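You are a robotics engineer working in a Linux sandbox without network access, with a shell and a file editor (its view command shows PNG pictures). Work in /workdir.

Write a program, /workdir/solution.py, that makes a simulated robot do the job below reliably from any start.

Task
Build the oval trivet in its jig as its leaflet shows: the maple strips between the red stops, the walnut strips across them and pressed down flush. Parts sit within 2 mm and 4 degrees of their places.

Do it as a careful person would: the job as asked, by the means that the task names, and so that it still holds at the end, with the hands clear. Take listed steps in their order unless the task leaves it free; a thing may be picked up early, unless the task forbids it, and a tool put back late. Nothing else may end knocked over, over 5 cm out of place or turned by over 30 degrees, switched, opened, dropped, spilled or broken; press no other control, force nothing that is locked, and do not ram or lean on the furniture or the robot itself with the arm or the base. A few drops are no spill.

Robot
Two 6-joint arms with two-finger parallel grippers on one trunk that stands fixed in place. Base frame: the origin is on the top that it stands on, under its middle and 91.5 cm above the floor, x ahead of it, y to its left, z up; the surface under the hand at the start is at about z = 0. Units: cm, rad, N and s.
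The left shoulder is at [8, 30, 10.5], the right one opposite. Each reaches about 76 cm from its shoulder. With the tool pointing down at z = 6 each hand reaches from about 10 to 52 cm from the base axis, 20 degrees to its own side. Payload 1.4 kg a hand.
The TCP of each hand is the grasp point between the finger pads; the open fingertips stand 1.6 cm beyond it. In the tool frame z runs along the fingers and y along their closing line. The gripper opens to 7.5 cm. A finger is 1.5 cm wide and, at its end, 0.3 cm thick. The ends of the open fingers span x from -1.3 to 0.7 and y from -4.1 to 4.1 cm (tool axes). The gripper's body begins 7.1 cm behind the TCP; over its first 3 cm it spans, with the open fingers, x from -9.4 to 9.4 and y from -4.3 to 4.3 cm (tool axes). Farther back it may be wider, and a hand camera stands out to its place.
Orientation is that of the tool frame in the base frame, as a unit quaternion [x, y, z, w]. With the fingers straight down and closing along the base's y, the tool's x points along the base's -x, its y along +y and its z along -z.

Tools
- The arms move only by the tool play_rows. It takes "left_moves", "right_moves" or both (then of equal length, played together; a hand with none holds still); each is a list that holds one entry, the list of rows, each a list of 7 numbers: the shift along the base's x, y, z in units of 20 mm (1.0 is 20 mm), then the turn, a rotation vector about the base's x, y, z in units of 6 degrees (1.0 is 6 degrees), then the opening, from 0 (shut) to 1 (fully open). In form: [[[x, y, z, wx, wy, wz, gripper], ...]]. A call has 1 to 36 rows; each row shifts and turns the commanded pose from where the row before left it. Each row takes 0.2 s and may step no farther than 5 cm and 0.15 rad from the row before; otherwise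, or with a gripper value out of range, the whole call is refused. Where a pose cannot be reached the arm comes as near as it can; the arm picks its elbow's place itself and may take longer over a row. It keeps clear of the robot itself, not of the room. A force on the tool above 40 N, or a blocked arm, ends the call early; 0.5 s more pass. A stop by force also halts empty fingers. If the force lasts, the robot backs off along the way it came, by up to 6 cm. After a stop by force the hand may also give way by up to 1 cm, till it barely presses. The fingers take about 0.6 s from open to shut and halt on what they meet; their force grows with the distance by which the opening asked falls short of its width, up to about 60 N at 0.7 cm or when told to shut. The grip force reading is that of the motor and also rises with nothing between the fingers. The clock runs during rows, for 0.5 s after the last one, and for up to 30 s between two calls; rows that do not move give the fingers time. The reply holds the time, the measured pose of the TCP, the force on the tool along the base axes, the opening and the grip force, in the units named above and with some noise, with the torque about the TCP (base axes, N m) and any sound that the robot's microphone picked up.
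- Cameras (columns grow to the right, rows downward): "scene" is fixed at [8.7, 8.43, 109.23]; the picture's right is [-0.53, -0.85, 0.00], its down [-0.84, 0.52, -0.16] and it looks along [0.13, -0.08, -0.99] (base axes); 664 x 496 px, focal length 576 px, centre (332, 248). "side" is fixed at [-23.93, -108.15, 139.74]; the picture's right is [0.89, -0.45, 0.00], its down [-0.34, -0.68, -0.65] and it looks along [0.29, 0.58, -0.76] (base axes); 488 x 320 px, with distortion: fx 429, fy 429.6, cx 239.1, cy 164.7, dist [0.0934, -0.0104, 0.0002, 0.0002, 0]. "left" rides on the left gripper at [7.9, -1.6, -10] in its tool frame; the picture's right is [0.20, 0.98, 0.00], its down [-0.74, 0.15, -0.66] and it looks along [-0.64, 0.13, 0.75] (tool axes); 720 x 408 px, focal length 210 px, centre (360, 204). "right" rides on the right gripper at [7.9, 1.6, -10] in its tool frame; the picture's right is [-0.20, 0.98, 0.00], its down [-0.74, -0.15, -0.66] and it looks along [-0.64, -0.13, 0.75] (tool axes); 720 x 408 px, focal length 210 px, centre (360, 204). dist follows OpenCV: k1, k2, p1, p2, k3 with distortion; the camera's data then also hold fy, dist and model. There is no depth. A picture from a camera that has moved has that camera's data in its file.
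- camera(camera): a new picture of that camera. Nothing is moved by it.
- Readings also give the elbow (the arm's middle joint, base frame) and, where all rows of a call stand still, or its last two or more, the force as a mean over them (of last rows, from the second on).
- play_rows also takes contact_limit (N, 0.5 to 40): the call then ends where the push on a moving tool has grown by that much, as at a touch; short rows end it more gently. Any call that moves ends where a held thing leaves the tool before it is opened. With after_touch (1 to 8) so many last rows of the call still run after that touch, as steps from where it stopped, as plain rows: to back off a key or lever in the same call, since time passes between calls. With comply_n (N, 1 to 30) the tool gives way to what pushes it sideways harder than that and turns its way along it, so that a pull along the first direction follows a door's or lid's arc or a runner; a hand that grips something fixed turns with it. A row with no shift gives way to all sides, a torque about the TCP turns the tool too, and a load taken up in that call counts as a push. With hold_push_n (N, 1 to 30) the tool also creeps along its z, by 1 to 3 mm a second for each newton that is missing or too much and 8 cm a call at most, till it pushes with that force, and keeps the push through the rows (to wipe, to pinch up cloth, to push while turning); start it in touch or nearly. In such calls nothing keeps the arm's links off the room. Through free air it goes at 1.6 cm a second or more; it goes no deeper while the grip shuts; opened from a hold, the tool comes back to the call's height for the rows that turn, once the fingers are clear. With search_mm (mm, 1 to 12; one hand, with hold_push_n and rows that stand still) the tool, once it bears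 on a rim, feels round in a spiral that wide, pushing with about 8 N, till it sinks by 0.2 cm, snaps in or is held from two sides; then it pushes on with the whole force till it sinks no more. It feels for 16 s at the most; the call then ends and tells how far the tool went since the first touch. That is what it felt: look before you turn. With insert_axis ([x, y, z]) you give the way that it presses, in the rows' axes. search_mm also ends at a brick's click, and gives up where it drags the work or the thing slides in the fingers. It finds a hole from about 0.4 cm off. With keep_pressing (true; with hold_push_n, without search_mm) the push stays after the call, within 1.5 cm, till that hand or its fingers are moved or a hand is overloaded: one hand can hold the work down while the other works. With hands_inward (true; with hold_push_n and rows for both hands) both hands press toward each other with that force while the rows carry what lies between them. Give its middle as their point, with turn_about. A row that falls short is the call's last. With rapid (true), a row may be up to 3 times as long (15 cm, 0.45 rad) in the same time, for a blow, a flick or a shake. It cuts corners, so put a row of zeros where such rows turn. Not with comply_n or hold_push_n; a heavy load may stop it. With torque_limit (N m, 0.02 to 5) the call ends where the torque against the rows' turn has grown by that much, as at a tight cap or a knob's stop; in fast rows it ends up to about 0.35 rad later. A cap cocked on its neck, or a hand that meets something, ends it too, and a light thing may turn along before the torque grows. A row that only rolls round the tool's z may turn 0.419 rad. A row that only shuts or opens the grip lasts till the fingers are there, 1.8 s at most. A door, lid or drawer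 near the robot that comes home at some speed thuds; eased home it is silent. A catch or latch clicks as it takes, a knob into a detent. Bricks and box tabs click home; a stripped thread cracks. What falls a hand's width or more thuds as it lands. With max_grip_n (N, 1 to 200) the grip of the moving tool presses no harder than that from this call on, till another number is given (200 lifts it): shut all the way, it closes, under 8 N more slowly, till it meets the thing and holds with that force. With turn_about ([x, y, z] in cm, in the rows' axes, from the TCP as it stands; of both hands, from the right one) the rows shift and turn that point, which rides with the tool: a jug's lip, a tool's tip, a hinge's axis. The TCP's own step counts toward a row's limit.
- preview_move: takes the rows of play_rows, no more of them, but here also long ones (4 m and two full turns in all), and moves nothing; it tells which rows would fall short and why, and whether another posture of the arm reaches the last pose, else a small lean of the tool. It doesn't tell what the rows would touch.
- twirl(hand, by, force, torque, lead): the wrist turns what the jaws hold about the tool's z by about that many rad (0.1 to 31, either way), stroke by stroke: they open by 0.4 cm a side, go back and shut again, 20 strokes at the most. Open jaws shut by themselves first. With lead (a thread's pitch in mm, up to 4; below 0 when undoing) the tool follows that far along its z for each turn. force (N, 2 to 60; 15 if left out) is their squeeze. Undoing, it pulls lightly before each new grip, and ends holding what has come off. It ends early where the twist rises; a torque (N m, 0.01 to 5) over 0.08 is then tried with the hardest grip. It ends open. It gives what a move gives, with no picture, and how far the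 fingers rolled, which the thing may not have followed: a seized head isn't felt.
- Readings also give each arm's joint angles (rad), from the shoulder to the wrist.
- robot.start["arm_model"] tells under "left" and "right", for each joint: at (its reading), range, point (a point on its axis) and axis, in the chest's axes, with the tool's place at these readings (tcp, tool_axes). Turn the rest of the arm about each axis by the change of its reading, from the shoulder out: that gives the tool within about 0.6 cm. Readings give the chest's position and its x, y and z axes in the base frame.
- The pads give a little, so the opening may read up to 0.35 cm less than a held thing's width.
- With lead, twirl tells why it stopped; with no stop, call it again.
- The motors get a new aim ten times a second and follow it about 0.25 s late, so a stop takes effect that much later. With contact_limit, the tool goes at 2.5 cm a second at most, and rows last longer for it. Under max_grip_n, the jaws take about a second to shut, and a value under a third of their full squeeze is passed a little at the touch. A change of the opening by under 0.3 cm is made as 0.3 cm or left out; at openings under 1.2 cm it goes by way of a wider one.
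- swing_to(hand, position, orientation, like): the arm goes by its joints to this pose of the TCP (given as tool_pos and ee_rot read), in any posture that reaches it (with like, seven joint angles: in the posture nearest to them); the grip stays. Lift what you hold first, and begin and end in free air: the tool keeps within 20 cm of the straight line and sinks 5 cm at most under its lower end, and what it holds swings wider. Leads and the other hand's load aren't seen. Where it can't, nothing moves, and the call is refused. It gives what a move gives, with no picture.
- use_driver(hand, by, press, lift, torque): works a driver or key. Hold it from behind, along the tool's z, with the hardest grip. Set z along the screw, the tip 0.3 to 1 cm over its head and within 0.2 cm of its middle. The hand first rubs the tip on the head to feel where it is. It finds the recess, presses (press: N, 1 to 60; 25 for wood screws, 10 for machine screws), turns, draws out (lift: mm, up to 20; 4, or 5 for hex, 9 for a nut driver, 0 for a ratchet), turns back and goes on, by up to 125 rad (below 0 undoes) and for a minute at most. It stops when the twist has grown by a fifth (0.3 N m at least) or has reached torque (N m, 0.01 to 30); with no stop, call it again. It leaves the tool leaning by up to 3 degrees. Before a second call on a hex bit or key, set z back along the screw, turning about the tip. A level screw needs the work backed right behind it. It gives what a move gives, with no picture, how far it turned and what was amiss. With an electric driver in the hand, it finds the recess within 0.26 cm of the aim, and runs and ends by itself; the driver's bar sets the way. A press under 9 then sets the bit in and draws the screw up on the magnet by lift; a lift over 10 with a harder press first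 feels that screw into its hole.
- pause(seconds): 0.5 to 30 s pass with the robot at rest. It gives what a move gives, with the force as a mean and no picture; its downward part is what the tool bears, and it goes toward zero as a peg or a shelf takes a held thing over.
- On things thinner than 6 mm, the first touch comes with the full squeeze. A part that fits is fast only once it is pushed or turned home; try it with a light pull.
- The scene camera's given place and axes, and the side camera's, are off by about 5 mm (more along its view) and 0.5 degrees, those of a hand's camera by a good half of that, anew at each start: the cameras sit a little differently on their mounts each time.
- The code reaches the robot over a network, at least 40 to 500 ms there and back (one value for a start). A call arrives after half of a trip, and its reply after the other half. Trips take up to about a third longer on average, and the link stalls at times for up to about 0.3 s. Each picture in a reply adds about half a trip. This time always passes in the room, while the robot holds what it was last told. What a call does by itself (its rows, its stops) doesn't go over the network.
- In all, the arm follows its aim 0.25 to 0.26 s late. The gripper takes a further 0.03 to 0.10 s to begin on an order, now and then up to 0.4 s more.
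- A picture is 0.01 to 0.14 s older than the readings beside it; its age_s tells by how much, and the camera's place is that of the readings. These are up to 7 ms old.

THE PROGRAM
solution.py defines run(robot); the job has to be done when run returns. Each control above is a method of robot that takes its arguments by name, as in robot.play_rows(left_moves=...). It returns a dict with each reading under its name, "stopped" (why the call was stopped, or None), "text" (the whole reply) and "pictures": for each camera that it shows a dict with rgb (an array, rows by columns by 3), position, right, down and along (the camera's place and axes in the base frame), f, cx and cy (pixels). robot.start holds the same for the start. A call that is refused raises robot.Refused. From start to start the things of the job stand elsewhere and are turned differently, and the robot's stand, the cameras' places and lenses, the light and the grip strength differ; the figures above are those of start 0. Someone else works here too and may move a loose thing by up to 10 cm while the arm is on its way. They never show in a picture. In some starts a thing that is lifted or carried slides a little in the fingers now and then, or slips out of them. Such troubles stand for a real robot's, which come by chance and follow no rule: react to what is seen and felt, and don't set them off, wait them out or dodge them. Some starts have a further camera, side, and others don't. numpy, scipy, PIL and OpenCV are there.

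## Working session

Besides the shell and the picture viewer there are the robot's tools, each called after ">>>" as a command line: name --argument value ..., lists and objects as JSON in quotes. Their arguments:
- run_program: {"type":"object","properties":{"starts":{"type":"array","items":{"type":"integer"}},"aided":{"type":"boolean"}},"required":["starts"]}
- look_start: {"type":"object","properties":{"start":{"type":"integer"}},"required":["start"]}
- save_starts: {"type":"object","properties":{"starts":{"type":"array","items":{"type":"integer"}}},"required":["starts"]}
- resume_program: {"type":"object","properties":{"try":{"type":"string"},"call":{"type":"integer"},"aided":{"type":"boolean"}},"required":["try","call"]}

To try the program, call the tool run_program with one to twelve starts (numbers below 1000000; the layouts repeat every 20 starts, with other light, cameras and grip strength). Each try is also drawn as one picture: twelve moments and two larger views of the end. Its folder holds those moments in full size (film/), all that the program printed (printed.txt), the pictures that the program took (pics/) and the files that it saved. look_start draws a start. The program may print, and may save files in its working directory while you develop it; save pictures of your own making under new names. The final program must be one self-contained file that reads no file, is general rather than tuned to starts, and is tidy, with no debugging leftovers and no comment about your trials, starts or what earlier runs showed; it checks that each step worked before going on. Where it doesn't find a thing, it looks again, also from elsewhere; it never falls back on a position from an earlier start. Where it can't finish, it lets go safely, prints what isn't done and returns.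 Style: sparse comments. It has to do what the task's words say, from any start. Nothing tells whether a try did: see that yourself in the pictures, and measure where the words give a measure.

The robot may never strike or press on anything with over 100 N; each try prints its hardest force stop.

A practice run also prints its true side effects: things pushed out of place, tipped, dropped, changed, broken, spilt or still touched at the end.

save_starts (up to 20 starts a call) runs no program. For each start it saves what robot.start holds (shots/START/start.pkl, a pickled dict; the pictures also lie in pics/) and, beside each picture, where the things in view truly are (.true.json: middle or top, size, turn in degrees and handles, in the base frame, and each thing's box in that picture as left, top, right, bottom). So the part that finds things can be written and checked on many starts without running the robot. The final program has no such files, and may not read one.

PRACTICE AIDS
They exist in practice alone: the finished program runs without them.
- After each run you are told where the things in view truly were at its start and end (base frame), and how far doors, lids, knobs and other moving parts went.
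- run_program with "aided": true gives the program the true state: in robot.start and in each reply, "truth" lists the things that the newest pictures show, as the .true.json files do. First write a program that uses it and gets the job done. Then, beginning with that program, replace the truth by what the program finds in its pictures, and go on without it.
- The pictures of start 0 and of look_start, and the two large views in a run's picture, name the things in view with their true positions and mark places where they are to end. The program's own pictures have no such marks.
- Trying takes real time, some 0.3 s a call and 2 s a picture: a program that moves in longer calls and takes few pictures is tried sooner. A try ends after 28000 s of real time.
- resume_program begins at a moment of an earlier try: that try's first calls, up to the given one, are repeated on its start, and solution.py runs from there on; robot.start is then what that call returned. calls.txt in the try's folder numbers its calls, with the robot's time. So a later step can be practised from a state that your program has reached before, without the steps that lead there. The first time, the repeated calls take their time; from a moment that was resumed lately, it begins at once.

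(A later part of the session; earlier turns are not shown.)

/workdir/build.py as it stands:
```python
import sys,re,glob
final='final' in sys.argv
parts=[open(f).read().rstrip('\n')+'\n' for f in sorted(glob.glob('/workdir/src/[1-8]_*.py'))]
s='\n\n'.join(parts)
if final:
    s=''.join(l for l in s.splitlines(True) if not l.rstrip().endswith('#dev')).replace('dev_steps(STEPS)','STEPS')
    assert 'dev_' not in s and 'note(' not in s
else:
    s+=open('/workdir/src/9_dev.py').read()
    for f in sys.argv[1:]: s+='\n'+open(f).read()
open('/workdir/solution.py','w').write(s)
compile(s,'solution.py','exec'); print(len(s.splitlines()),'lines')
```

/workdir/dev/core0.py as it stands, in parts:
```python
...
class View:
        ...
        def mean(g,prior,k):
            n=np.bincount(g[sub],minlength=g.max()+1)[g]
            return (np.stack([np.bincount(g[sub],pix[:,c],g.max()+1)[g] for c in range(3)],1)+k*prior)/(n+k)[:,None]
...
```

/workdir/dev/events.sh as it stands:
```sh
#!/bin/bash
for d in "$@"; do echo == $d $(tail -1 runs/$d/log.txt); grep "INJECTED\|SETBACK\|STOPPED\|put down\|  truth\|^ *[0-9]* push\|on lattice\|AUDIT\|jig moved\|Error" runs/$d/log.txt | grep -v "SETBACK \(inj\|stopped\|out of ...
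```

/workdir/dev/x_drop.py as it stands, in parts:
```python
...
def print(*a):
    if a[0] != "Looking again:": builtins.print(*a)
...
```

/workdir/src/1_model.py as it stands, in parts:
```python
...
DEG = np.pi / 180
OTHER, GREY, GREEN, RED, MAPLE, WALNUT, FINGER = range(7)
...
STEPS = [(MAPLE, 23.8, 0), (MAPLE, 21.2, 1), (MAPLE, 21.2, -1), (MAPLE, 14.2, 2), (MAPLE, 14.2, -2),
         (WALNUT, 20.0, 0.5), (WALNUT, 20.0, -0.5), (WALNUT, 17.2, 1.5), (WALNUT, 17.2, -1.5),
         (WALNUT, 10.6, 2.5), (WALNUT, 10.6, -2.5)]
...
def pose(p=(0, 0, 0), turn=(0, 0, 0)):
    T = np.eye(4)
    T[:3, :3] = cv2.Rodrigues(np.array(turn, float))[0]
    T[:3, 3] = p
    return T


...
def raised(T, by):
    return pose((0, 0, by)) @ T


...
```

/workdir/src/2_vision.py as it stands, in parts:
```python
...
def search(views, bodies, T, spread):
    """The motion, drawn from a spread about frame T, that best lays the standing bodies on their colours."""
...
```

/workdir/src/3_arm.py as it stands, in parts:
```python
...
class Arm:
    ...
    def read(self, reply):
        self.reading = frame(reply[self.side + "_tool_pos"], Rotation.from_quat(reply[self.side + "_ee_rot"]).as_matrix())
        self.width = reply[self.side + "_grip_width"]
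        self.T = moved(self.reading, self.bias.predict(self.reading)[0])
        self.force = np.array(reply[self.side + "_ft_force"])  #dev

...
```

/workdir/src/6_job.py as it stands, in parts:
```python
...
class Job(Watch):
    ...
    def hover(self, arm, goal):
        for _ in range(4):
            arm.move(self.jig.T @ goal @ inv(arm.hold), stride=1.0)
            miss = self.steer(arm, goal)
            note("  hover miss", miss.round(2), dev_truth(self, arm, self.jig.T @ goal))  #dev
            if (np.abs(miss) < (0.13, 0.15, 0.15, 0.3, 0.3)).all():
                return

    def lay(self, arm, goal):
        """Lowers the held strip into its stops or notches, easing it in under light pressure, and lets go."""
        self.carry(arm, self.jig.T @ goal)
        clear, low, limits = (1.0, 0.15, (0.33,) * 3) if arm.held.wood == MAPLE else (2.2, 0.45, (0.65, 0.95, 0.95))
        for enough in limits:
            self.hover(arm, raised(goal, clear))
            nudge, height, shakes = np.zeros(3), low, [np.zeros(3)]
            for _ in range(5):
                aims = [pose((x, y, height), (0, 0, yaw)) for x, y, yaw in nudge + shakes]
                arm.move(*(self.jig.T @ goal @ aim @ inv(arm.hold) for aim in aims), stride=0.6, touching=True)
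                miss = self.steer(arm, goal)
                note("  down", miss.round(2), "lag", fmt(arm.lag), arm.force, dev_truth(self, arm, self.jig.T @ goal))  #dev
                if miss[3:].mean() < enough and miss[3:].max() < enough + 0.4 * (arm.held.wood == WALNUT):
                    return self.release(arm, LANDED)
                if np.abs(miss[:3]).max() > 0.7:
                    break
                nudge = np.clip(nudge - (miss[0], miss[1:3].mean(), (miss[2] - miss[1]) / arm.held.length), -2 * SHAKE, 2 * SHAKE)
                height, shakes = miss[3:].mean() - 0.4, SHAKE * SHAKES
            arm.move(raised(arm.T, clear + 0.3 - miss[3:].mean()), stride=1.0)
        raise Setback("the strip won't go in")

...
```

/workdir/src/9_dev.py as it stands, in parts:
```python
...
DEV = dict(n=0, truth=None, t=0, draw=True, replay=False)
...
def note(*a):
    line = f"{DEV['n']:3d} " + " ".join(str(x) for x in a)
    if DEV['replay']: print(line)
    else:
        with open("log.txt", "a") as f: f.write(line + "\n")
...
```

```bash
cd /workdir && awk '$1>=238 && $1<=260' runs/021_start113/log.txt | cut -c1-230; grep "down \[" runs/021_start1*/log.txt | grep -v "tilt 0$" | cut -c1-200 | head -30
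```

```text
238 STEP (5, 17.2, -1.5)
240     look r [-0.00 0.05 -0.03 | 0.1 -0.0 0.1] sd 0.23 0.68 10:0.86/116 17:0.79/151 board:0.27/224 jig:0.72/1336 fingers:0.85/111
240   rolls 1 0:0.76/152/z3.4=0.00 2:0.53/116/z4.6=-0.35 0:0.51/192/z4.6=-0.62 1:0.17/212/z4.7=-0.88 3:0.20/224/z4.4=-0.89 0:0.12/192/z4.2=-0.99
240   pitches [1.32 1.22 0.   0.49 0.67]
240   sits? [ 0.06  0.04  0.04 -0.16 -0.07] 0.79 TRUE [0. 0. 0.] yaw 0.0 tilt 0
240 STEP (5, 10.6, 2.5)
242     look r [0.08 0.00 0.05 | 0.1 -0.1 -0.0] sd 0.31 0.75 10:0.81/129 board:0.82/210 jig:0.66/302 fingers:0.87/111
242   rolls 1 0:0.82/132/z2.1=0.00 2:0.54/130/z2.1=-0.49 1:0.48/138/z1.8=-0.66 3:0.17/135/z1.8=-1.02
242   pitches [2.01 1.09 0.   0.75 0.89]
242   sits? [ -3.98 -34.64 -34.63  -1.4   -1.4 ] 0.81 TRUE [ 0.  -3.4  0. ] yaw 0.0 tilt 0
242   sits? [ -3.98 -34.64 -34.63  -1.4   -1.4 ] 0.81 TRUE [ 0.  -3.4  0. ] yaw 0.0 tilt 0
242 take right [-2.03 0.00 0.03 | 0.0 -20.0 0.0] [1. 1.]
244     look r [0.15 0.03 -0.09 | 0.1 -0.3 -0.1] sd 0.30 0.74 10:0.76/92 board:0.69/441 jig:0.75/1102 fingers:0.90/118
244   take error 2.2 [0.27 0.05 0.17 | 0.1 0.1 0.3] 0.76
246     look r [-0.01 0.10 -0.02 | 0.0 -0.0 0.3] sd 0.18 0.74 10:0.64/118 board:0.76/457 jig:0.74/880 fingers:0.88/118
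246   take error 0 [0.03 0.02 0.07 | 0.2 0.2 0.0] 0.64
247   width 1.12 lag [0.02 0.01 0.06 | -0.0 -0.2 0.1]
249     look r [-0.04 0.07 0.07 | 0.1 -0.1 0.3] sd 0.36 0.67 H10:0.46/68 board:0.39/182 jig:0.70/1833 fingers:0.49/109 hold [-0.05 0.01 0.01 | 0.0 0.0 0.0]
249   slid? 0.49 0.58 0.22 [0.13 -0.02 -0.20 | 0.0 0.7 -0.2]
251     look r [0.01 -0.02 -0.09 | -0.1 0.0 0.0] sd 0.22 0.7 H10:0.54/65 board:0.56/196 jig:0.71/1818 fingers:0.57/110 hold [-0.01 -0.00 -0.00 | 0.0 -0.0 0.0]
251   slid? 0.54 0.58 0.04 [0.02 -0.01 0.03 | -0.0 -0.7 -0.1]
251   hover miss [-0.13 -0.01 -0.03 -0.2  -0.29] TRUE [-0.3 -0.  -0.1] yaw 0.0 tilt 1
253     look r [-0.03 0.01 0.02 | 0.0 0.0 0.0] sd 0.21 0.7 H10:0.53/66 board:0.55/205 jig:0.71/1810 fingers:0.55/110 hold [0.00 -0.00 -0.00 | 0.0 -0.0 0.0]
253   slid? 0.55 0.57 -0.0 [-0.02 -0.01 0.02 | 0.0 0.1 -0.2]
253   hover miss [-0.06  0.02 -0.01 -0.04 -0.  ] TRUE [-0.2  0.   0.1] yaw 0.0 tilt 2
255     look r [-0.07 0.02 0.06 | 0.0 -0.0 0.1] sd 0.22 0.74 H10:0.59/62 board:0.73/181 jig:0.74/1813 fingers:0.48/110 hold [0.00 -0.00 -0.00 | -0.0 0.0 -0.0]
255   slid? 0.57 0.59 0.03 [0.03 -0.01 -0.04 | -0.0 0.0 -0.1]
255   down [0.07 0.08 0.06 0.79 0.85] lag [-0.11 -0.06 -0.29 | -0.1 0.3 0.2] [-0.3  0.5  0. ] TRUE [-0.1  0.1  1. ] yaw 0.0 tilt 2
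257     look r [0.02 -0.00 -0.03 | -0.0 -0.1 -0.1] sd 0.20 0.72 H10:0.59/62 board:0.77/178 jig:0.72/1833 fingers:0.48/110 hold [0.01 -0.00 -0.00 | -0.0 -0.0 -0.0]
257   slid? 0.6 0.64 0.06 [0.01 -0.01 -0.05 | 0.0 0.4 -0.1]
257   down [0.11 0.02 0.02 0.59 0.67] lag [-0.12 -0.09 -0.23 | -0.2 0.3 0.0] [-0.5 -2.5 -1. ] TRUE [0.  0.  0.8] yaw 0.0 tilt 2
260 STEP (5, 10.6, 2.5)
runs/021_start100/log.txt: 32   down [ 0.   -0.07  0.06  0.21  0.06] lag [-0.06 -0.11 -0.17 | -0.3 0.5 -0.6] [-0.8  1.9 -0.8] TRUE [0.  0.  0.1] yaw -90.0 tilt 1
runs/021_start100/log.txt: 76   down [ 0.06  0.04 -0.03  0.28  0.52] lag [0.01 0.04 -0.21 | 0.3 0.1 0.2] [-0.3  1.3  3.7] TRUE [ 0.  -0.2  0.3] yaw 90.0 tilt 1
runs/021_start100/log.txt: 78   down [-0.05 -0.02  0.05  0.14  0.41] lag [0.01 0.02 -0.22 | 0.4 -0.1 -0.0] [-0.4  4.2  4.2] TRUE [-0.  -0.   0.2] yaw 90.0 tilt 1
runs/021_start100/log.txt:104   down [-0.1  -0.02 -0.04  0.16  0.27] lag [0.11 -0.02 -0.18 | 0.5 0.3 0.2] [-0.4  1.2 -0.6] TRUE [0.  0.  0.2] yaw -90.0 tilt 1
runs/021_start101/log.txt: 46   down [ 0.   -0.01 -0.01  0.06  0.04] lag [0.04 0.05 -0.08 | 0.4 -0.5 0.1] [-2.4  3.3  3.9] TRUE [ 0.  0. -0.] yaw -90.0 tilt 1
runs/021_start101/log.txt: 66   down [-0.03  0.02 -0.02  0.11  0.32] lag [-0.02 -0.06 -0.04 | 0.3 -0.3 -0.0] [0.5 1.3 0.4] TRUE [ 0.  -0.   0.2] yaw -90.0 tilt 1
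runs/021_start101/log.txt:208   down [ 0.02  0.03 -0.01  0.2   0.48] lag [-0.01 -0.02 -0.06 | -0.2 0.7 0.1] [-0.5 -0.8 -0.7] TRUE [-0.   0.   0.4] yaw 180.0 tilt 1
runs/021_start101/log.txt:308   down [0.04 0.01 0.01 0.23 0.3 ] lag [0.00 -0.00 0.10 | -0.4 0.4 -0.3] [-0.7 -0.6 -0.1] TRUE [-0.   0.   0.3] yaw 0.0 tilt 1
runs/021_start103/log.txt: 70   down [ 0.04 -0.03 -0.03  0.47  0.49] lag [-0.06 -0.02 -0.26 | -0.1 0.1 -0.3] [1.1 0.3 1.3] TRUE [ 0.  -0.1  0.4] yaw -90.0 tilt 1
runs/021_start103/log.txt:112   down [ 0.07  0.02 -0.01  0.19  0.34] lag [0.03 0.10 -0.12 | 0.2 0.1 0.3] [-0.1  2.4  4.9] TRUE [ 0.  -0.1  0.2] yaw -90.0 tilt 1
runs/021_start103/log.txt:114   down [ 0.01 -0.01  0.02  0.07  0.31] lag [-0.08 0.04 -0.26 | 0.6 -0.2 -0.0] [-0.4  4.7  4.9] TRUE [-0.   0.   0.2] yaw -90.0 tilt 1
runs/021_start103/log.txt:165   down [ 0.06 -0.03 -0.04  0.53  0.52] lag [-0.06 0.03 -0.07 | -0.1 -0.0 0.0] [0.3 0.  0.7] TRUE [-0.1  0.   0.7] yaw 0.0 tilt 1
runs/021_start105/log.txt: 50   down [0.05 0.01 0.04 0.15 0.33] lag [-0.05 0.09 -0.03 | 0.3 -0.4 0.0] [0.4 1.  3.3] TRUE [ 0.  -0.1  0.3] yaw -90.0 tilt 1
runs/021_start105/log.txt: 74   down [0.12 0.04 0.01 0.18 0.44] lag [-0.10 0.07 -0.17 | 0.6 -0.0 0.1] [0.4 0.2 2.8] TRUE [ 0.  -0.2  0.3] yaw -90.0 tilt 1
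runs/021_start105/log.txt:102   down [-0.02 -0.05 -0.02  0.26  0.37] lag [0.03 0.06 -0.08 | 0.2 -0.3 -0.0] [-0.1  2.4  3.2] TRUE [ 0.  -0.1  0.3] yaw -90.0 tilt 1
runs/021_start105/log.txt:124   down [ 0.08  0.03 -0.02  0.38  0.46] lag [-0.04 0.05 -0.23 | 0.1 -0.2 0.2] [-1.6  2.6  4.7] TRUE [-0.  -0.1  0.4] yaw -90.0 tilt 1
runs/021_start105/log.txt:126   down [-0.07 -0.06  0.05  0.11  0.17] lag [-0.04 0.00 -0.12 | -0.1 0.2 -0.1] [-0.6  0.4  2. ] TRUE [-0.   0.   0.1] yaw -90.0 tilt 1
runs/021_start105/log.txt:157   down [ 0.01 -0.02  0.04  0.6   0.75] lag [0.08 -0.15 -0.27 | -0.7 0.4 -0.5] [-0.8 -1.8 -1.1] TRUE [-0.1  0.   0.8] yaw -180.0 tilt 1
runs/021_start105/log.txt:159   down [ 0.02 -0.03  0.07  0.23  0.5 ] lag [-0.11 -0.04 -0.12 | -0.4 0.8 -0.4] [ 0.  -1.1 -0.1] TRUE [-0.1  0.   0.5] yaw -180.0 tilt 1
runs/021_start105/log.txt:183   down [ 0.03 -0.04 -0.04  0.46  0.6 ] lag [-0.06 0.08 -0.05 | -0.1 0.3 -0.0] [1.1 0.1 0.7] TRUE [-0.1 -0.   0.9] yaw 0.0 tilt 2
runs/021_start105/log.txt:233   down [ 0.02 -0.06  0.    0.28  0.47] lag [-0.11 0.16 0.08 | -0.5 0.5 0.0] [0.9 0.8 0.5] TRUE [0.  0.  0.5] yaw 0.0 tilt 1
runs/021_start105/log.txt:259   down [-0.04  0.06  0.06  0.5   0.6 ] lag [0.03 -0.07 -0.06 | -0.5 0.5 0.1] [1.2 0.8 0.8] TRUE [0.  0.  0.6] yaw 0.0 tilt 1
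runs/021_start108/log.txt: 24   down [ 0.1  -0.03 -0.04 -0.02  0.45] lag [0.01 0.06 -0.09 | 0.7 -0.3 0.1] [0.9 0.  3.6] TRUE [ 0.  -0.1  0.2] yaw -90.0 tilt 1
runs/021_start108/log.txt: 26   down [ 0.04  0.01  0.02 -0.09  0.05] lag [0.01 0.09 -0.09 | 0.9 -0.4 0.1] [-2.   3.2  3.4] TRUE [ 0.  0. -0.] yaw -90.0 tilt 1
runs/021_start108/log.txt:163   down [ 0.09  0.01 -0.04  0.71  0.64] lag [-0.13 0.02 -0.18 | -0.1 -0.1 0.0] [-0.4  0.1  1.9] TRUE [ 0.1 -0.   0.8] yaw 180.0 tilt 1
runs/021_start108/log.txt:165   down [ 0.03 -0.05  0.08  0.22  0.4 ] lag [-0.06 0.02 -0.06 | -0.2 0.6 -0.3] [-0.7 -2.2 -1.2] TRUE [0.  0.  0.4] yaw -180.0 tilt 1
runs/021_start108/log.txt:271   down [0.05 0.15 0.12 0.74 0.88] lag [-0.04 -0.10 -0.28 | -0.3 0.7 0.3] [0.3 0.5 8.9] TRUE [0.  0.2 0.9] yaw 0.0 tilt 1
runs/021_start108/log.txt:273   down [0.13 0.18 0.26 0.69 0.86] lag [-0.12 -0.34 -0.37 | -1.2 0.9 -0.3] [0.4 0.8 8.8] TRUE [0.  0.2 0.9] yaw 1.0 tilt 2
runs/021_start108/log.txt:275   down [0.13 0.18 0.13 0.68 0.9 ] lag [-0.30 -0.48 -0.35 | -1.5 1.1 0.0] [-0.4 -1.1  7.5] TRUE [0.  0.2 0.9] yaw 0.0 tilt 2
runs/021_start108/log.txt:277   down [ 0.02 -0.07 -0.05  0.52  0.75] lag [-0.36 -0.38 -0.22 | -1.1 1.3 0.0] [ 0.7  0.2 -0.5] TRUE [-0.1  0.   0.7] yaw 0.0 tilt 2
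```

```bash
cd /workdir && cat > dev/t_down.py <<'EOF'
import glob,re,sys,numpy as np,collections
rows=collections.defaultdict(list)
for f in sorted(sum((glob.glob(f'runs/{p}*/log.txt') for p in sys.argv[1:]),[])):
    step=None; seq=[]
    L=open(f).read().split('\n')
    for i,l in enumerate(L):
        m=re.search(r'STEP \((\d), ([\d.]+), ',l)
        if m:
            if seq:
                after=next((x for x in L[i:i+8] if 'sits?' in x),'')
                a=re.search(r'TRUE \[(.*?)\] yaw \S+ tilt (\d+)',after)
                rows[step].append((f.split('/')[1],seq,a and (a.group(1).split()[2],a.group(2))))
            step=(int(m.group(1)),float(m.group(2))); seq=[]
        m=re.search(r'down \[(.*?)\] lag \[(.*?)\|.*?\] \[(.*?)\] TRUE \[(.*?)\]',l)
        if m:
            a,lag,F,t=(np.array(g.split(),float) for g in m.groups()); seq.append((round(a[3:].mean(),2),t[2],F[2]))
for k in sorted(rows):
    last=np.array([r[1][-1] for r in rows[k]]); n=[len(r[1]) for r in rows[k]]
    print(k,len(last),'pushes',np.bincount(n),'meas',last[:,0].mean().round(2),'true',last[:,1].mean().round(2),'err sd',(last[:,1]-last[:,0]).std().round(2),'true hist',dict(sorted(collections.Counter(last[:,1].round(1).tolist()).items())))
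    for r in rows[k]:
        if (k[0]==5 and r[1][-1][1]>=0.75) or len(r[1])>3 or r[2] and r[2][1]!='0': print('     ',r[0],[tuple(map(float,x)) for x in r[1]],r[2])
EOF
python3 dev/t_down.py 016 018 021
```

```text
(4, 14.2) 54 pushes [ 0 20 32  2] meas 0.12 true 0.09 err sd 0.05 true hist {-0.0: 22, 0.1: 15, 0.2: 15, 0.3: 2}
(4, 21.2) 52 pushes [ 0 22 24  6] meas 0.13 true 0.09 err sd 0.04 true hist {0.0: 26, 0.1: 10, 0.2: 12, 0.3: 4}
(4, 23.8) 26 pushes [ 0 12 13  1] meas 0.13 true 0.12 err sd 0.03 true hist {0.0: 5, 0.1: 12, 0.2: 7, 0.3: 2}
(5, 10.6) 52 pushes [ 0 37 13  0  1  0  0  0  0  0  0  0  0  0  0  1] meas 0.47 true 0.51 err sd 0.06 true hist {0.3: 9, 0.4: 6, 0.5: 19, 0.6: 11, 0.7: 3, 0.8: 3, 0.9: 1}
      016_start2 [(1.1, 1.2, 12.4), (1.1, 1.2, 6.1), (0.86, 0.9, 0.2), (0.82, 0.8, 6.1), (0.83, 0.8, 5.7), (0.92, 0.9, 11.7), (0.91, 0.9, 6.4), (0.92, 0.9, 7.3), (0.93, 0.9, 6.5), (0.93, 0.9, 6.3), (0.95, 1.0, 3.3), (0.94, 0.9, 1.5), (0.96, 1.0, 2.1), (0.9, 0.9, 0.7), (0.88, 0.9, -0.3)] ('0.', '0')
      018_start13 [(0.64, 0.8, 1.0)] ('0.6', '4')
      021_start105 [(0.58, 0.8, -0.3)] ('0.', '0')
      021_start108 [(0.81, 0.9, 8.9), (0.77, 0.9, 8.8), (0.79, 0.9, 7.5), (0.64, 0.7, -0.5)] ('0.', '0')
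      021_start113 [(0.82, 1.0, 0.0), (0.63, 0.8, -1.0)] ('0.6', '38')
(5, 17.2) 52 pushes [ 0 44  7  0  1] meas 0.47 true 0.54 err sd 0.05 true hist {0.2: 1, 0.3: 2, 0.4: 11, 0.5: 12, 0.6: 14, 0.7: 11, 0.8: 1}
      016_start2 [(0.72, 0.8, 10.1), (0.69, 0.7, 7.7), (0.66, 0.7, 10.1), (0.64, 0.7, 8.8)] ('0.', '0')
      018_start4 [(0.6, 0.8, 2.8)] ('0.', '0')
(5, 20.0) 52 pushes [ 0 38 12  1  1] meas 0.48 true 0.61 err sd 0.06 true hist {0.4: 5, 0.5: 12, 0.6: 14, 0.7: 16, 0.8: 3, 0.9: 2}
      016_start6 [(0.76, 0.9, 1.4), (0.72, 0.9, 4.5), (0.73, 0.9, 1.7), (0.54, 0.7, -1.1)] ('0.', '0')
      018_start4 [(0.62, 0.8, 1.2)] ('0.', '0')
      018_start544 [(0.64, 0.8, 1.8)] ('-0.', '0')
      021_start105 [(0.53, 0.9, 0.7)] ('-0.', '0')
      021_start108 [(0.64, 0.8, 1.9)] ('-0.', '0')
      021_start114 [(0.61, 0.9, 1.4)] ('0.', '0')
```

```bash
cd /workdir && python3 - <<'EOF'
from dev.sub import sub
sub('src/6_job.py', '''        clear, low, limits = (1.0, 0.15, (0.33,) * 3) if arm.held.wood == MAPLE else (2.2, 0.45, (0.65, 0.95, 0.95))
        for enough in limits:
            self.hover(arm, raised(goal, clear))
            nudge, height, shakes = np.zeros(3), low, [np.zeros(3)]
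            for _ in range(5):
''', '''        walnut = arm.held.wood == WALNUT
        clear, low, deep, limits = (2.2, 0.35, 0.42, (0.65, 0.75, 0.95)) if walnut else (1.0, 0.15, 0.33, (0.33,) * 3)
        for shallow in limits:
            self.hover(arm, raised(goal, clear))
            nudge, height, shakes = np.zeros(3), low, [np.zeros(3)]
            for enough in (deep, deep, shallow, shallow, shallow):
''')
sub('src/6_job.py', "enough + 0.4 * (arm.held.wood == WALNUT):", "enough + 0.4 * walnut:")
EOF
python3 build.py; grep -n "0.4, SHAKE" src/6_job.py; awk '$1>=236 && $1<=290' runs/016_start2/log.txt | grep -v "look\|slid" | cut -c1-200 | head -40
```

```text
1634 lines
239:                height, shakes = miss[3:].mean() - 0.4, SHAKE * SHAKES
236   rolls 0:0.84/149/0.96=0.00 0:0.12/191/0.82=-1.18 0:0.54/198/0.85=-0.81 1:0.12/224/0.69=-1.34 2:0.48/137/0.86=-0.61 3:0.41/210/0.79=-0.99
236   pitches [1.59 1.49 0.   0.83 1.09]
236   sits? [ 0.04  0.06  0.03 -0.14 -0.05] 0.84 TRUE [0. 0. 0.] yaw 0.0 tilt 0
236 STEP (5, 10.6, 2.5)
238   rolls 0:0.89/137/0.91=0.00 1:0.21/139/0.86=-0.98 2:0.59/142/0.88=-0.40 3:0.24/140/0.79=-0.88
238   pitches [2.22 1.54 0.   0.87 1.09]
238   sits? [ -4.   -34.65 -34.63  -1.4   -1.4 ] 0.89 TRUE [ 0.  -3.4  0. ] yaw 0.0 tilt 0
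238   sits? [ -4.   -34.65 -34.63  -1.4   -1.4 ] 0.89 TRUE [ 0.  -3.4  0. ] yaw 0.0 tilt 0
238 take right [-2.31 0.00 0.03 | 0.0 -20.0 0.0] [1. 1.]
240   take error 2.2 [0.23 0.03 0.07 | 0.1 0.1 0.7] 0.86
242   take error 0 [0.19 0.06 0.12 | 0.1 0.1 0.2] 0.75
243   width 1.11 lag [-0.02 -0.05 0.02 | 0.0 0.2 -0.2]
247   hover miss [-0.01  0.15  0.16  0.02  0.04] TRUE [-0.1  0.1  0.1] yaw 0.0 tilt 0
249   hover miss [-0.11  0.05  0.06 -0.11 -0.1 ] TRUE [-0.2  0.  -0.1] yaw 0.0 tilt 0
251   down [-0.08 -0.    0.01  1.01  1.2 ] lag [0.06 0.05 -0.52 | -0.2 0.6 0.0] [-0.1  0.1 12.4] TRUE [-0.1  0.   1.2] yaw 0.0 tilt 1
253   down [-0.01  0.01 -0.    1.08  1.13] lag [0.11 -0.08 -0.41 | -1.2 0.2 -0.2] [-1.1 -1.9  6.1] TRUE [0.  0.  1.2] yaw 0.0 tilt 1
255   down [0.07 0.01 0.1  0.81 0.92] lag [-0.08 0.04 -0.17 | -0.3 0.6 -0.3] [-1.2 -1.2  0.2] TRUE [0.1 0.  0.9] yaw 1.0 tilt 0
257   down [0.08 0.04 0.03 0.77 0.87] lag [-0.01 -0.02 -0.26 | -0.8 0.6 -0.3] [-1.5 -0.7  6.1] TRUE [0.1 0.  0.8] yaw 0.0 tilt 1
259   down [0.07 0.05 0.02 0.75 0.91] lag [-0.16 -0.11 -0.40 | -0.7 0.8 -0.2] [-2.  -1.   5.7] TRUE [0.1 0.  0.8] yaw 0.0 tilt 1
262   hover miss [ 0.01 -0.03 -0.06  0.19  0.26] TRUE [ 0.  -0.1  0.2] yaw 0.0 tilt 0
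264   down [ 0.03 -0.06 -0.1   0.93  0.92] lag [-0.05 0.11 -0.41 | 0.3 -0.1 0.2] [ 0.3  0.6 11.7] TRUE [ 0.  -0.1  0.9] yaw 0.0 tilt 0
266   down [ 0.03 -0.06  0.04  0.9   0.92] lag [-0.02 0.01 -0.37 | -0.0 0.2 -0.4] [-1.3 -2.3  6.4] TRUE [0.  0.  0.9] yaw 0.0 tilt 0
268   down [ 0.02 -0.03 -0.01  0.89  0.94] lag [-0.08 0.11 -0.39 | 0.7 0.4 -0.4] [-1.5 -3.3  7.3] TRUE [0.1 0.  0.9] yaw 0.0 tilt 1
270   down [ 0.01 -0.02 -0.01  0.88  0.98] lag [-0.14 0.20 -0.41 | 0.6 0.6 -0.4] [-1.7 -1.9  6.5] TRUE [0.  0.  0.9] yaw 0.0 tilt 1
272   down [ 0.01 -0.01 -0.02  0.89  0.97] lag [0.03 0.06 -0.41 | 0.4 0.6 -0.6] [-0.7 -1.2  6.3] TRUE [0.  0.  0.9] yaw 0.0 tilt 0
275   hover miss [ 0.03  0.02 -0.05 -0.06 -0.01] TRUE [ 0.  -0.1  0. ] yaw -1.0 tilt 0
277   down [ 0.05 -0.   -0.07  0.92  0.98] lag [0.02 0.01 -0.48 | -0.0 0.2 0.2] [ 0.8 -0.1  3.3] TRUE [ 0.  -0.1  1. ] yaw 0.0 tilt 0
279   down [ 0.04 -0.04  0.09  0.92  0.96] lag [-0.06 0.01 -0.35 | -0.3 0.2 -0.4] [-0.8 -2.3  1.5] TRUE [0.  0.  0.9] yaw 1.0 tilt 1
281   down [-0.02 -0.02  0.07  0.95  0.98] lag [-0.08 0.01 -0.40 | -0.4 0.3 -0.6] [-0.7 -2.5  2.1] TRUE [ 0. -0.  1.] yaw 0.0 tilt 0
283   down [ 0.01  0.06 -0.    0.88  0.91] lag [-0.07 0.01 -0.36 | -0.3 0.2 -0.3] [ 0.3 -0.9  0.7] TRUE [0.  0.  0.9] yaw -1.0 tilt 0
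285   down [0.01 0.05 0.04 0.84 0.91] lag [-0.11 -0.06 -0.37 | -0.5 0.3 -0.4] [-0.4 -0.8 -0.3] TRUE [0.  0.  0.9] yaw 0.0 tilt 1
286 SETBACK the strip won't go in
287 put down at [ 33.5 -27.    2.1] 0
```

```bash
cd /workdir && cat > dev/x_jig.py <<'EOF'
_carry = Job.carry
def carry(self, arm, T):
    d = DEV.setdefault('shifted', set()); rng = DEV.setdefault('rng', np.random.default_rng(int(abs(self.jig.T[0, 3]) * 1e4)))
    step = self.step
    _k = STEPS.index(step)
    if step not in d and T[2, 3] > 3 and _k in (0, 2, 5, 7, 9):
        d.add(step)
        r = rng.choice([1.5, 3, 6]); a = rng.uniform(0, 6.28); yaw = rng.normal() * 6
        M = self.jig.T @ pose((r * np.cos(a), r * np.sin(a), 0), (0, 0, yaw * DEG)) @ inv(self.jig.T)
        self.jig.T = M @ self.jig.T; T = M @ T
        note("INJECTED JIG", step, r, round(a / DEG), round(yaw))
    return _carry(self, arm, T)
Job.carry = carry
import builtins
def print(*a):
    if a[0] != "Looking again:": builtins.print(*a)
EOF
python3 build.py dev/x_jig.py
```

```text
1651 lines
```

>>> run_program --starts '[122,124,137]' --aided true

```text
start 122: the program ran to its end; ended at 1490 s after 587 calls; force stops 1, the hardest at 40 N; side effects: none; picture: runs/022_start122/film.png
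truly, at the start (base frame, cm): short notched maple strip middle [28.8, 16.0, 2.1], turned 0.0 degrees; medium notched maple strip middle [36.0, 24.8, 2.1], turned 0.0 degrees; long notched maple strip middle [36.0, 7.2, 2.1], turned 0.0 degrees; medium notched maple strip middle [37.0, 11.6, 2.1], turned 0.0 degrees; short notched maple strip middle [41.0, 20.4, 2.1], turned 0.0 degrees; short notched walnut strip middle [28.5, -36.0, 2.1], turned 0.0 degrees; medium notched walnut strip middle [34.0, -27.2, 2.1], turned 0.0 degrees; long notched walnut strip middle [36.0, -44.8, 2.1], turned 0.0 degrees; long notched walnut strip middle [37.5, -31.6, 2.1], turned 0.0 degrees; medium notched walnut strip middle [39.0, -40.4, 2.1], turned 0.0 degrees; short notched walnut strip middle [43.0, -36.0, 2.1], turned 0.0 degrees; trivet leaflet middle [63.3, -30.9, 13.3], turned -92.0 degrees; grey kit board middle [36.0, -10.0, 0.6], turned -90.0 degrees; trivet jig middle [32.5, -10.0, 2.2], turned -90.0 degrees; featherboard leaflet middle [63.1, 14.0, 13.3], turned -90.0 degrees; ear defenders middle [58.0, -61.6, 4.1], turned -90.0 degrees
truly, at the end (base frame, cm): short notched maple strip middle [39.3, -10.0, 3.5], turned -90.0 degrees; medium notched maple strip middle [29.1, -10.0, 3.5], turned -90.0 degrees; long notched maple strip middle [32.5, -10.0, 3.5], turned -90.0 degrees; medium notched maple strip middle [35.9, -10.0, 3.5], turned -90.0 degrees; short notched maple strip middle [25.7, -10.0, 3.5], turned -90.0 degrees; short notched walnut strip middle [32.5, -1.5, 3.5], turned 0.0 degrees; medium notched walnut strip middle [32.5, -4.9, 3.5], turned 0.0 degrees; long notched walnut strip middle [32.5, -11.7, 3.5], turned 0.0 degrees; long notched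 walnut strip middle [32.5, -8.3, 3.5], turned 0.0 degrees; medium notched walnut strip middle [32.5, -15.1, 3.5], turned 0.0 degrees; short notched walnut strip middle [32.6, -18.5, 3.5], turned 0.0 degrees; trivet jig middle [32.5, -10.0, 2.2], turned -90.0 degrees; grey kit board middle [36.0, -10.0, 0.6], turned -90.0 degrees; trivet leaflet middle [63.3, -30.9, 13.3], turned -92.0 degrees; featherboard leaflet middle [63.1, 14.0, 13.3], turned -90.0 degrees; ear defenders middle [58.0, -61.6, 4.1], turned -90.0 degrees

start 124: the program ran to its end; ended at 474 s after 220 calls; force stops 0; side effects: none; picture: runs/022_start124/film.png
truly, at the start (base frame, cm): short notched maple strip middle [23.8, 16.0, 2.1], turned 0.0 degrees; medium notched maple strip middle [31.0, 24.8, 2.1], turned 0.0 degrees; long notched maple strip middle [31.0, 7.2, 2.1], turned 0.0 degrees; medium notched maple strip middle [32.0, 11.6, 2.1], turned 0.0 degrees; short notched maple strip middle [36.0, 20.4, 2.1], turned 0.0 degrees; short notched walnut strip middle [23.5, -36.0, 2.1], turned 0.0 degrees; medium notched walnut strip middle [29.0, -27.2, 2.1], turned 0.0 degrees; long notched walnut strip middle [31.0, -44.8, 2.1], turned 0.0 degrees; long notched walnut strip middle [32.5, -31.6, 2.1], turned 0.0 degrees; medium notched walnut strip middle [34.0, -40.4, 2.1], turned 0.0 degrees; short notched walnut strip middle [38.0, -36.0, 2.1], turned 0.0 degrees; trivet leaflet middle [58.1, -30.0, 13.3], turned -90.0 degrees; featherboard leaflet middle [58.1, 14.0, 13.3], turned -90.0 degrees; grey kit board middle [31.0, -10.0, 0.6], turned -90.0 degrees; trivet jig middle [27.5, -10.0, 2.2], turned -90.0 degrees; ear defenders middle [53.0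, -61.6, 4.1], turned -90.0 degrees
truly, at the end (base frame, cm): short notched maple strip middle [23.8, 16.0, 2.1], turned 0.0 degrees; medium notched maple strip middle [33.4, 8.8, 2.1], turned 0.0 degrees; long notched maple strip middle [27.5, -10.0, 3.5], turned -90.0 degrees; medium notched maple strip middle [30.9, -10.0, 3.5], turned -90.0 degrees; short notched maple strip middle [36.0, 20.4, 2.1], turned 0.0 degrees; short notched walnut strip middle [23.5, -36.0, 2.1], turned 0.0 degrees; medium notched walnut strip middle [29.0, -27.2, 2.1], turned 0.0 degrees; long notched walnut strip middle [31.0, -44.8, 2.1], turned 0.0 degrees; long notched walnut strip middle [32.5, -31.6, 2.1], turned 0.0 degrees; medium notched walnut strip middle [34.0, -40.4, 2.1], turned 0.0 degrees; short notched walnut strip middle [38.0, -36.0, 2.1], turned 0.0 degrees; trivet jig middle [27.5, -10.0, 2.2], turned -90.0 degrees; grey kit board middle [31.0, -10.0, 0.6], turned -90.0 degrees; trivet leaflet middle [58.1, -30.0, 13.3], turned -90.0 degrees; featherboard leaflet middle [58.1, 14.0, 13.3], turned -90.0 degrees; ear defenders middle [53.0, -61.6, 4.1], turned -90.0 degrees
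Not done: 21.2 cm maple in row -1, 14.2 cm maple in row +2, 14.2 cm maple in row -2, 20.0 cm walnut in row +0.5, 20.0 cm walnut in row -0.5, 17.2 cm walnut in row +1.5, 17.2 cm walnut in row -1.5, 10.6 cm walnut in row +2.5, 10.6 cm walnut in row -2.5

start 137: the program ran to its end; ended at 1003 s after 431 calls; force stops 0; side effects: none; picture: runs/022_start137/film.png
truly, at the start (base frame, cm): short notched maple strip middle [23.8, 21.0, 2.1], turned 0.0 degrees; medium notched maple strip middle [31.0, 29.8, 2.1], turned 0.0 degrees; long notched maple strip middle [31.0, 12.2, 2.1], turned 0.0 degrees; medium notched maple strip middle [32.0, 16.6, 2.1], turned 0.0 degrees; short notched maple strip middle [36.0, 25.4, 2.1], turned 0.0 degrees; short notched walnut strip middle [23.5, -31.0, 2.1], turned 0.0 degrees; medium notched walnut strip middle [29.0, -22.2, 2.1], turned 0.0 degrees; long notched walnut strip middle [31.0, -39.8, 2.1], turned 0.0 degrees; long notched walnut strip middle [32.5, -26.6, 2.1], turned 0.0 degrees; medium notched walnut strip middle [34.0, -35.4, 2.1], turned 0.0 degrees; short notched walnut strip middle [38.0, -31.0, 2.1], turned 0.0 degrees; trivet leaflet middle [58.1, -25.0, 13.3], turned -90.0 degrees; featherboard leaflet middle [58.1, 19.0, 13.3], turned -90.0 degrees; grey kit board middle [31.0, -5.0, 0.6], turned -90.0 degrees; trivet jig middle [27.5, -5.0, 2.2], turned -90.0 degrees; ear defenders middle [53.0, -56.6, 4.1], turned -90.0 degrees
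truly, at the end (base frame, cm): short notched maple strip middle [34.3, -5.0, 3.5], turned -90.0 degrees; medium notched maple strip middle [24.1, -5.0, 3.5], turned -90.0 degrees; long notched maple strip middle [27.5, -5.0, 3.5], turned -90.0 degrees; medium notched maple strip middle [30.9, -5.0, 3.5], turned -90.0 degrees; short notched maple strip middle [20.7, -5.0, 3.5], turned -90.0 degrees; short notched walnut strip middle [30.9, 3.5, 3.5], turned 0.0 degrees; medium notched walnut strip middle [27.5, 0.1, 3.5], turned 0.0 degrees; long notched walnut strip middle [27.5, -6.7, 3.5], turned 0.0 degrees; long notched walnut strip middle [27.5, -3.3, 3.5], turned 0.0 degrees; medium notched walnut strip middle [27.5, -10.1, 3.5], turned 0.0 degrees; short notched walnut strip middle [27.5, -13.5, 3.5], turned 0.0 degrees; trivet jig middle [27.5, -5.0, 2.2], turned -90.0 degrees; grey kit board middle [31.0, -5.0, 0.6], turned -90.0 degrees; trivet leaflet middle [58.1, -25.0, 13.3], turned -90.0 degrees; featherboard leaflet middle [58.1, 19.0, 13.3], turned -90.0 degrees; ear defenders middle [53.0, -56.6, 4.1], turned -90.0 degrees
```

```bash
cd /workdir && for s in 122 124 137; do echo == $s; grep "INJECTED\|SETBACK\|STOPPED\|put down\|jig moved\|AUDIT\|Error\|survey" runs/022_start$s/log.txt | sed -E 's/(survey kit [^]]*\] -?[0-9]+).*/\1/; s/; the commanded.*//' | cut -c1-150 | awk '{k=$0; sub(/^ *[0-9]+ */,"",k); if(k==p){c++; next} if(c) print "      x" c; c=0; p=k; print}'; done
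```

```text
== 122
  8 survey kit [32.5  -9.26] 0
 18 INJECTED JIG (4, 23.8, 0) 3.0 10 -4
 22 SETBACK the jig is not where it was seen
 23 put down at [34.5  7.8  2.1] 0
 38 jig moved? [-2.93 -0.48 0.00 | 0.0 0.0 3.5] 0.2
 38 jig moved? [-2.89 -0.44 0.00 | 0.0 0.0 4.7] 0.1
 38 survey kit [35.18 -8.64] -4
 50 SETBACK the jig is not where it was seen
 51 put down at [34.5  7.8  2.1] 0
 69 jig moved? [-2.83 -0.46 0.00 | 0.0 0.0 4.4] 0.14
 69 jig moved? [-2.72 -0.41 0.00 | 0.0 0.0 5.1] 0.27
 69 jig moved? [-2.89 -0.32 0.00 | 0.0 0.0 4.5] 0.12
 69 survey kit [35.1  -8.74] -4
 84 SETBACK the jig is not where it was seen
 85 put down at [34.5  7.8  2.1] 0
120 survey kit [34.47 -8.74] -4
132 SETBACK the hand camera doesn't recognise the bench
133 put down at [34.5  7.8  2.1] 0
148 jig moved? [-2.08 -0.36 0.00 | 0.0 0.0 4.1] 0.33
148 survey kit [32.35 -9.16] 1
206 INJECTED JIG (4, 21.2, -1) 1.5 260 -2
281 INJECTED JIG (5, 20.0, 0.5) 6.0 118 2
283 SETBACK the hand camera doesn't recognise the bench
284 put down at [ 32.4 -20.2   2.1] 0
289 STOPPED right stopped in row 3 (right hand): the force on the tool passed its limit at 40 N (the readings are from after the stop)
298 jig moved? [3.36 -4.66 -0.00 | 0.0 0.0 -0.4] 0.27
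298 jig moved? [3.36 -4.55 -0.00 | 0.0 0.0 -0.9] 0.22
298 survey kit [28.97 -4.59] 1
301 AUDIT flags (4, 21.2, -1)
301 AUDIT flags (4, 14.2, -2)
308 SETBACK the hand camera doesn't recognise the bench
318 jig moved? [3.45 -4.29 -0.00 | 0.0 0.0 -0.6] 0.31
318 survey kit [32.36 -9.11] 0
333 put down at [ 32.4 -29.2   2.1] 0
349 put down at [32.4  6.8  2.1] 0
437 INJECTED JIG (5, 17.2, 1.5) 3.0 292 -1
498 SETBACK the strip has moved
505 jig moved? [-1.02 1.68 -0.00 | 0.0 -0.0 1.5] 0.49
505 survey kit [32.33 -9.15] 0
517 INJECTED JIG (5, 10.6, 2.5) 1.5 102 3
544 SETBACK the hand camera doesn't recognise the bench
551 jig moved? [0.16 -1.56 -0.00 | 0.0 0.0 -2.8] 0.55
551 survey kit [32.36 -9.2 ] 0
== 124
  8 survey kit [ 27.5 -11.5] 0
 18 INJECTED JIG (4, 23.8, 0) 1.5 180 -3
 22 SETBACK the jig is not where it was seen
 23 put down at [29.5  5.5  2.1] 0
 38 jig moved? [1.38 -0.17 0.00 | 0.0 -0.0 3.0] 0.5
 38 survey kit [ 27.51 -11.47] 0
 96 INJECTED JIG (4, 21.2, -1) 6.0 24 3
 98 SETBACK the hand camera doesn't recognise the bench
 99 put down at [33.5  7.5  2.1] 0
101 SETBACK the hand camera doesn't recognise the bench
102 put down at [33.5  7.5  2.1] 0
104 SETBACK the hand camera doesn't recognise the bench
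105 put down at [33.5  7.5  2.1] 0
107 SETBACK the hand camera doesn't recognise the bench
108 put down at [33.5  7.5  2.1] 0
110 SETBACK the hand camera doesn't recognise the bench
111 put down at [33.5  7.5  2.1] 0
113 SETBACK the hand camera doesn't recognise the bench
114 put down at [33.5  7.5  2.1] 0
116 SETBACK the hand camera doesn't recognise the bench
117 put down at [33.5  7.5  2.1] 0
119 SETBACK the hand camera doesn't recognise the bench
120 put down at [33.5  7.5  2.1] 0
122 SETBACK the hand camera doesn't recognise the bench
123 put down at [33.5  7.5  2.1] 0
125 SETBACK the hand camera doesn't recognise the bench
126 put down at [33.5  7.5  2.1] 0
128 SETBACK the hand camera doesn't recognise the bench
129 put down at [33.5  7.5  2.1] 0
131 SETBACK the hand camera doesn't recognise the bench
132 put down at [33.5  7.5  2.1] 0
134 SETBACK the hand camera doesn't recognise the bench
135 put down at [33.5  7.5  2.1] 0
137 SETBACK the hand camera doesn't recognise the bench
138 put down at [33.5  7.5  2.1] 0
140 SETBACK the hand camera doesn't recognise the bench
141 put down at [33.5  7.5  2.1] 0
143 SETBACK the hand camera doesn't recognise the bench
144 put down at [33.5  7.5  2.1] 0
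146 SETBACK the hand camera doesn't recognise the bench
147 put down at [33.5  7.5  2.1] 0
149 SETBACK the hand camera doesn't recognise the bench
150 put down at [33.5  7.5  2.1] 0
152 SETBACK the hand camera doesn't recognise the bench
153 put down at [33.5  7.5  2.1] 0
155 SETBACK the hand camera doesn't recognise the bench
156 put down at [33.5  7.5  2.1] 0
158 SETBACK the hand camera doesn't recognise the bench
159 put down at [33.5  7.5  2.1] 0
161 SETBACK the hand camera doesn't recognise the bench
162 put down at [33.5  7.5  2.1] 0
164 SETBACK the hand camera doesn't recognise the bench
165 put down at [33.5  7.5  2.1] 0
167 SETBACK the hand camera doesn't recognise the bench
168 put down at [33.5  7.5  2.1] 0
170 SETBACK the hand camera doesn't recognise the bench
171 put down at [33.5  7.5  2.1] 0
173 SETBACK the hand camera doesn't recognise the bench
174 put down at [33.5  7.5  2.1] 0
176 SETBACK the hand camera doesn't recognise the bench
177 put down at [33.5  7.5  2.1] 0
179 SETBACK the hand camera doesn't recognise the bench
180 put down at [33.5  7.5  2.1] 0
182 SETBACK the hand camera doesn't recognise the bench
183 put down at [33.5  7.5  2.1] 0
185 SETBACK the hand camera doesn't recognise the bench
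186 put down at [33.5  7.5  2.1] 0
188 SETBACK the hand camera doesn't recognise the bench
189 put down at [33.5  7.5  2.1] 0
191 SETBACK the hand camera doesn't recognise the bench
192 put down at [33.5  7.5  2.1] 0
194 SETBACK the hand camera doesn't recognise the bench
195 put down at [33.5  7.5  2.1] 0
197 SETBACK the hand camera doesn't recognise the bench
198 put down at [33.5  7.5  2.1] 0
200 SETBACK the hand camera doesn't recognise the bench
201 put down at [33.5  7.5  2.1] 0
203 SETBACK the hand camera doesn't recognise the bench
204 put down at [33.5  7.5  2.1] 0
206 SETBACK the hand camera doesn't recognise the bench
207 put down at [33.5  7.5  2.1] 0
209 SETBACK the hand camera doesn't recognise the bench
210 put down at [33.5  7.5  2.1] 0
212 SETBACK the hand camera doesn't recognise the bench
213 put down at [33.5  7.5  2.1] 0
215 SETBACK the hand camera doesn't recognise the bench
== 137
  8 survey kit [28.   -5.24] 0
 20 INJECTED JIG (4, 23.8, 0) 1.5 69 -9
 24 SETBACK the jig is not where it was seen
 25 put down at [30.  12.7  2.1] 0
 40 jig moved? [-0.46 -1.31 0.00 | 0.0 0.0 9.3] 0.39
 40 survey kit [27.98 -5.27] 0
 96 INJECTED JIG (4, 21.2, -1) 3.0 332 -2
119 SETBACK the hand camera doesn't recognise the bench
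126 jig moved? [-2.45 1.11 0.00 | 0.0 0.0 1.7] 0.59
126 survey kit [27.79 -5.32] 0
191 INJECTED JIG (5, 20.0, 0.5) 1.5 234 -2
242 SETBACK the strip has moved
249 survey kit [27.65 -5.78] 0
259 INJECTED JIG (5, 17.2, 1.5) 6.0 160 -5
308 SETBACK the hand camera doesn't recognise the bench
309 put down at [ 26.  -20.3   2.1] 0
324 jig moved? [4.70 -1.54 -0.00 | 0.0 -0.0 3.4] 0.66
324 survey kit [27.84 -5.31] 0
362 INJECTED JIG (5, 10.6, 2.5) 3.0 38 -11
```

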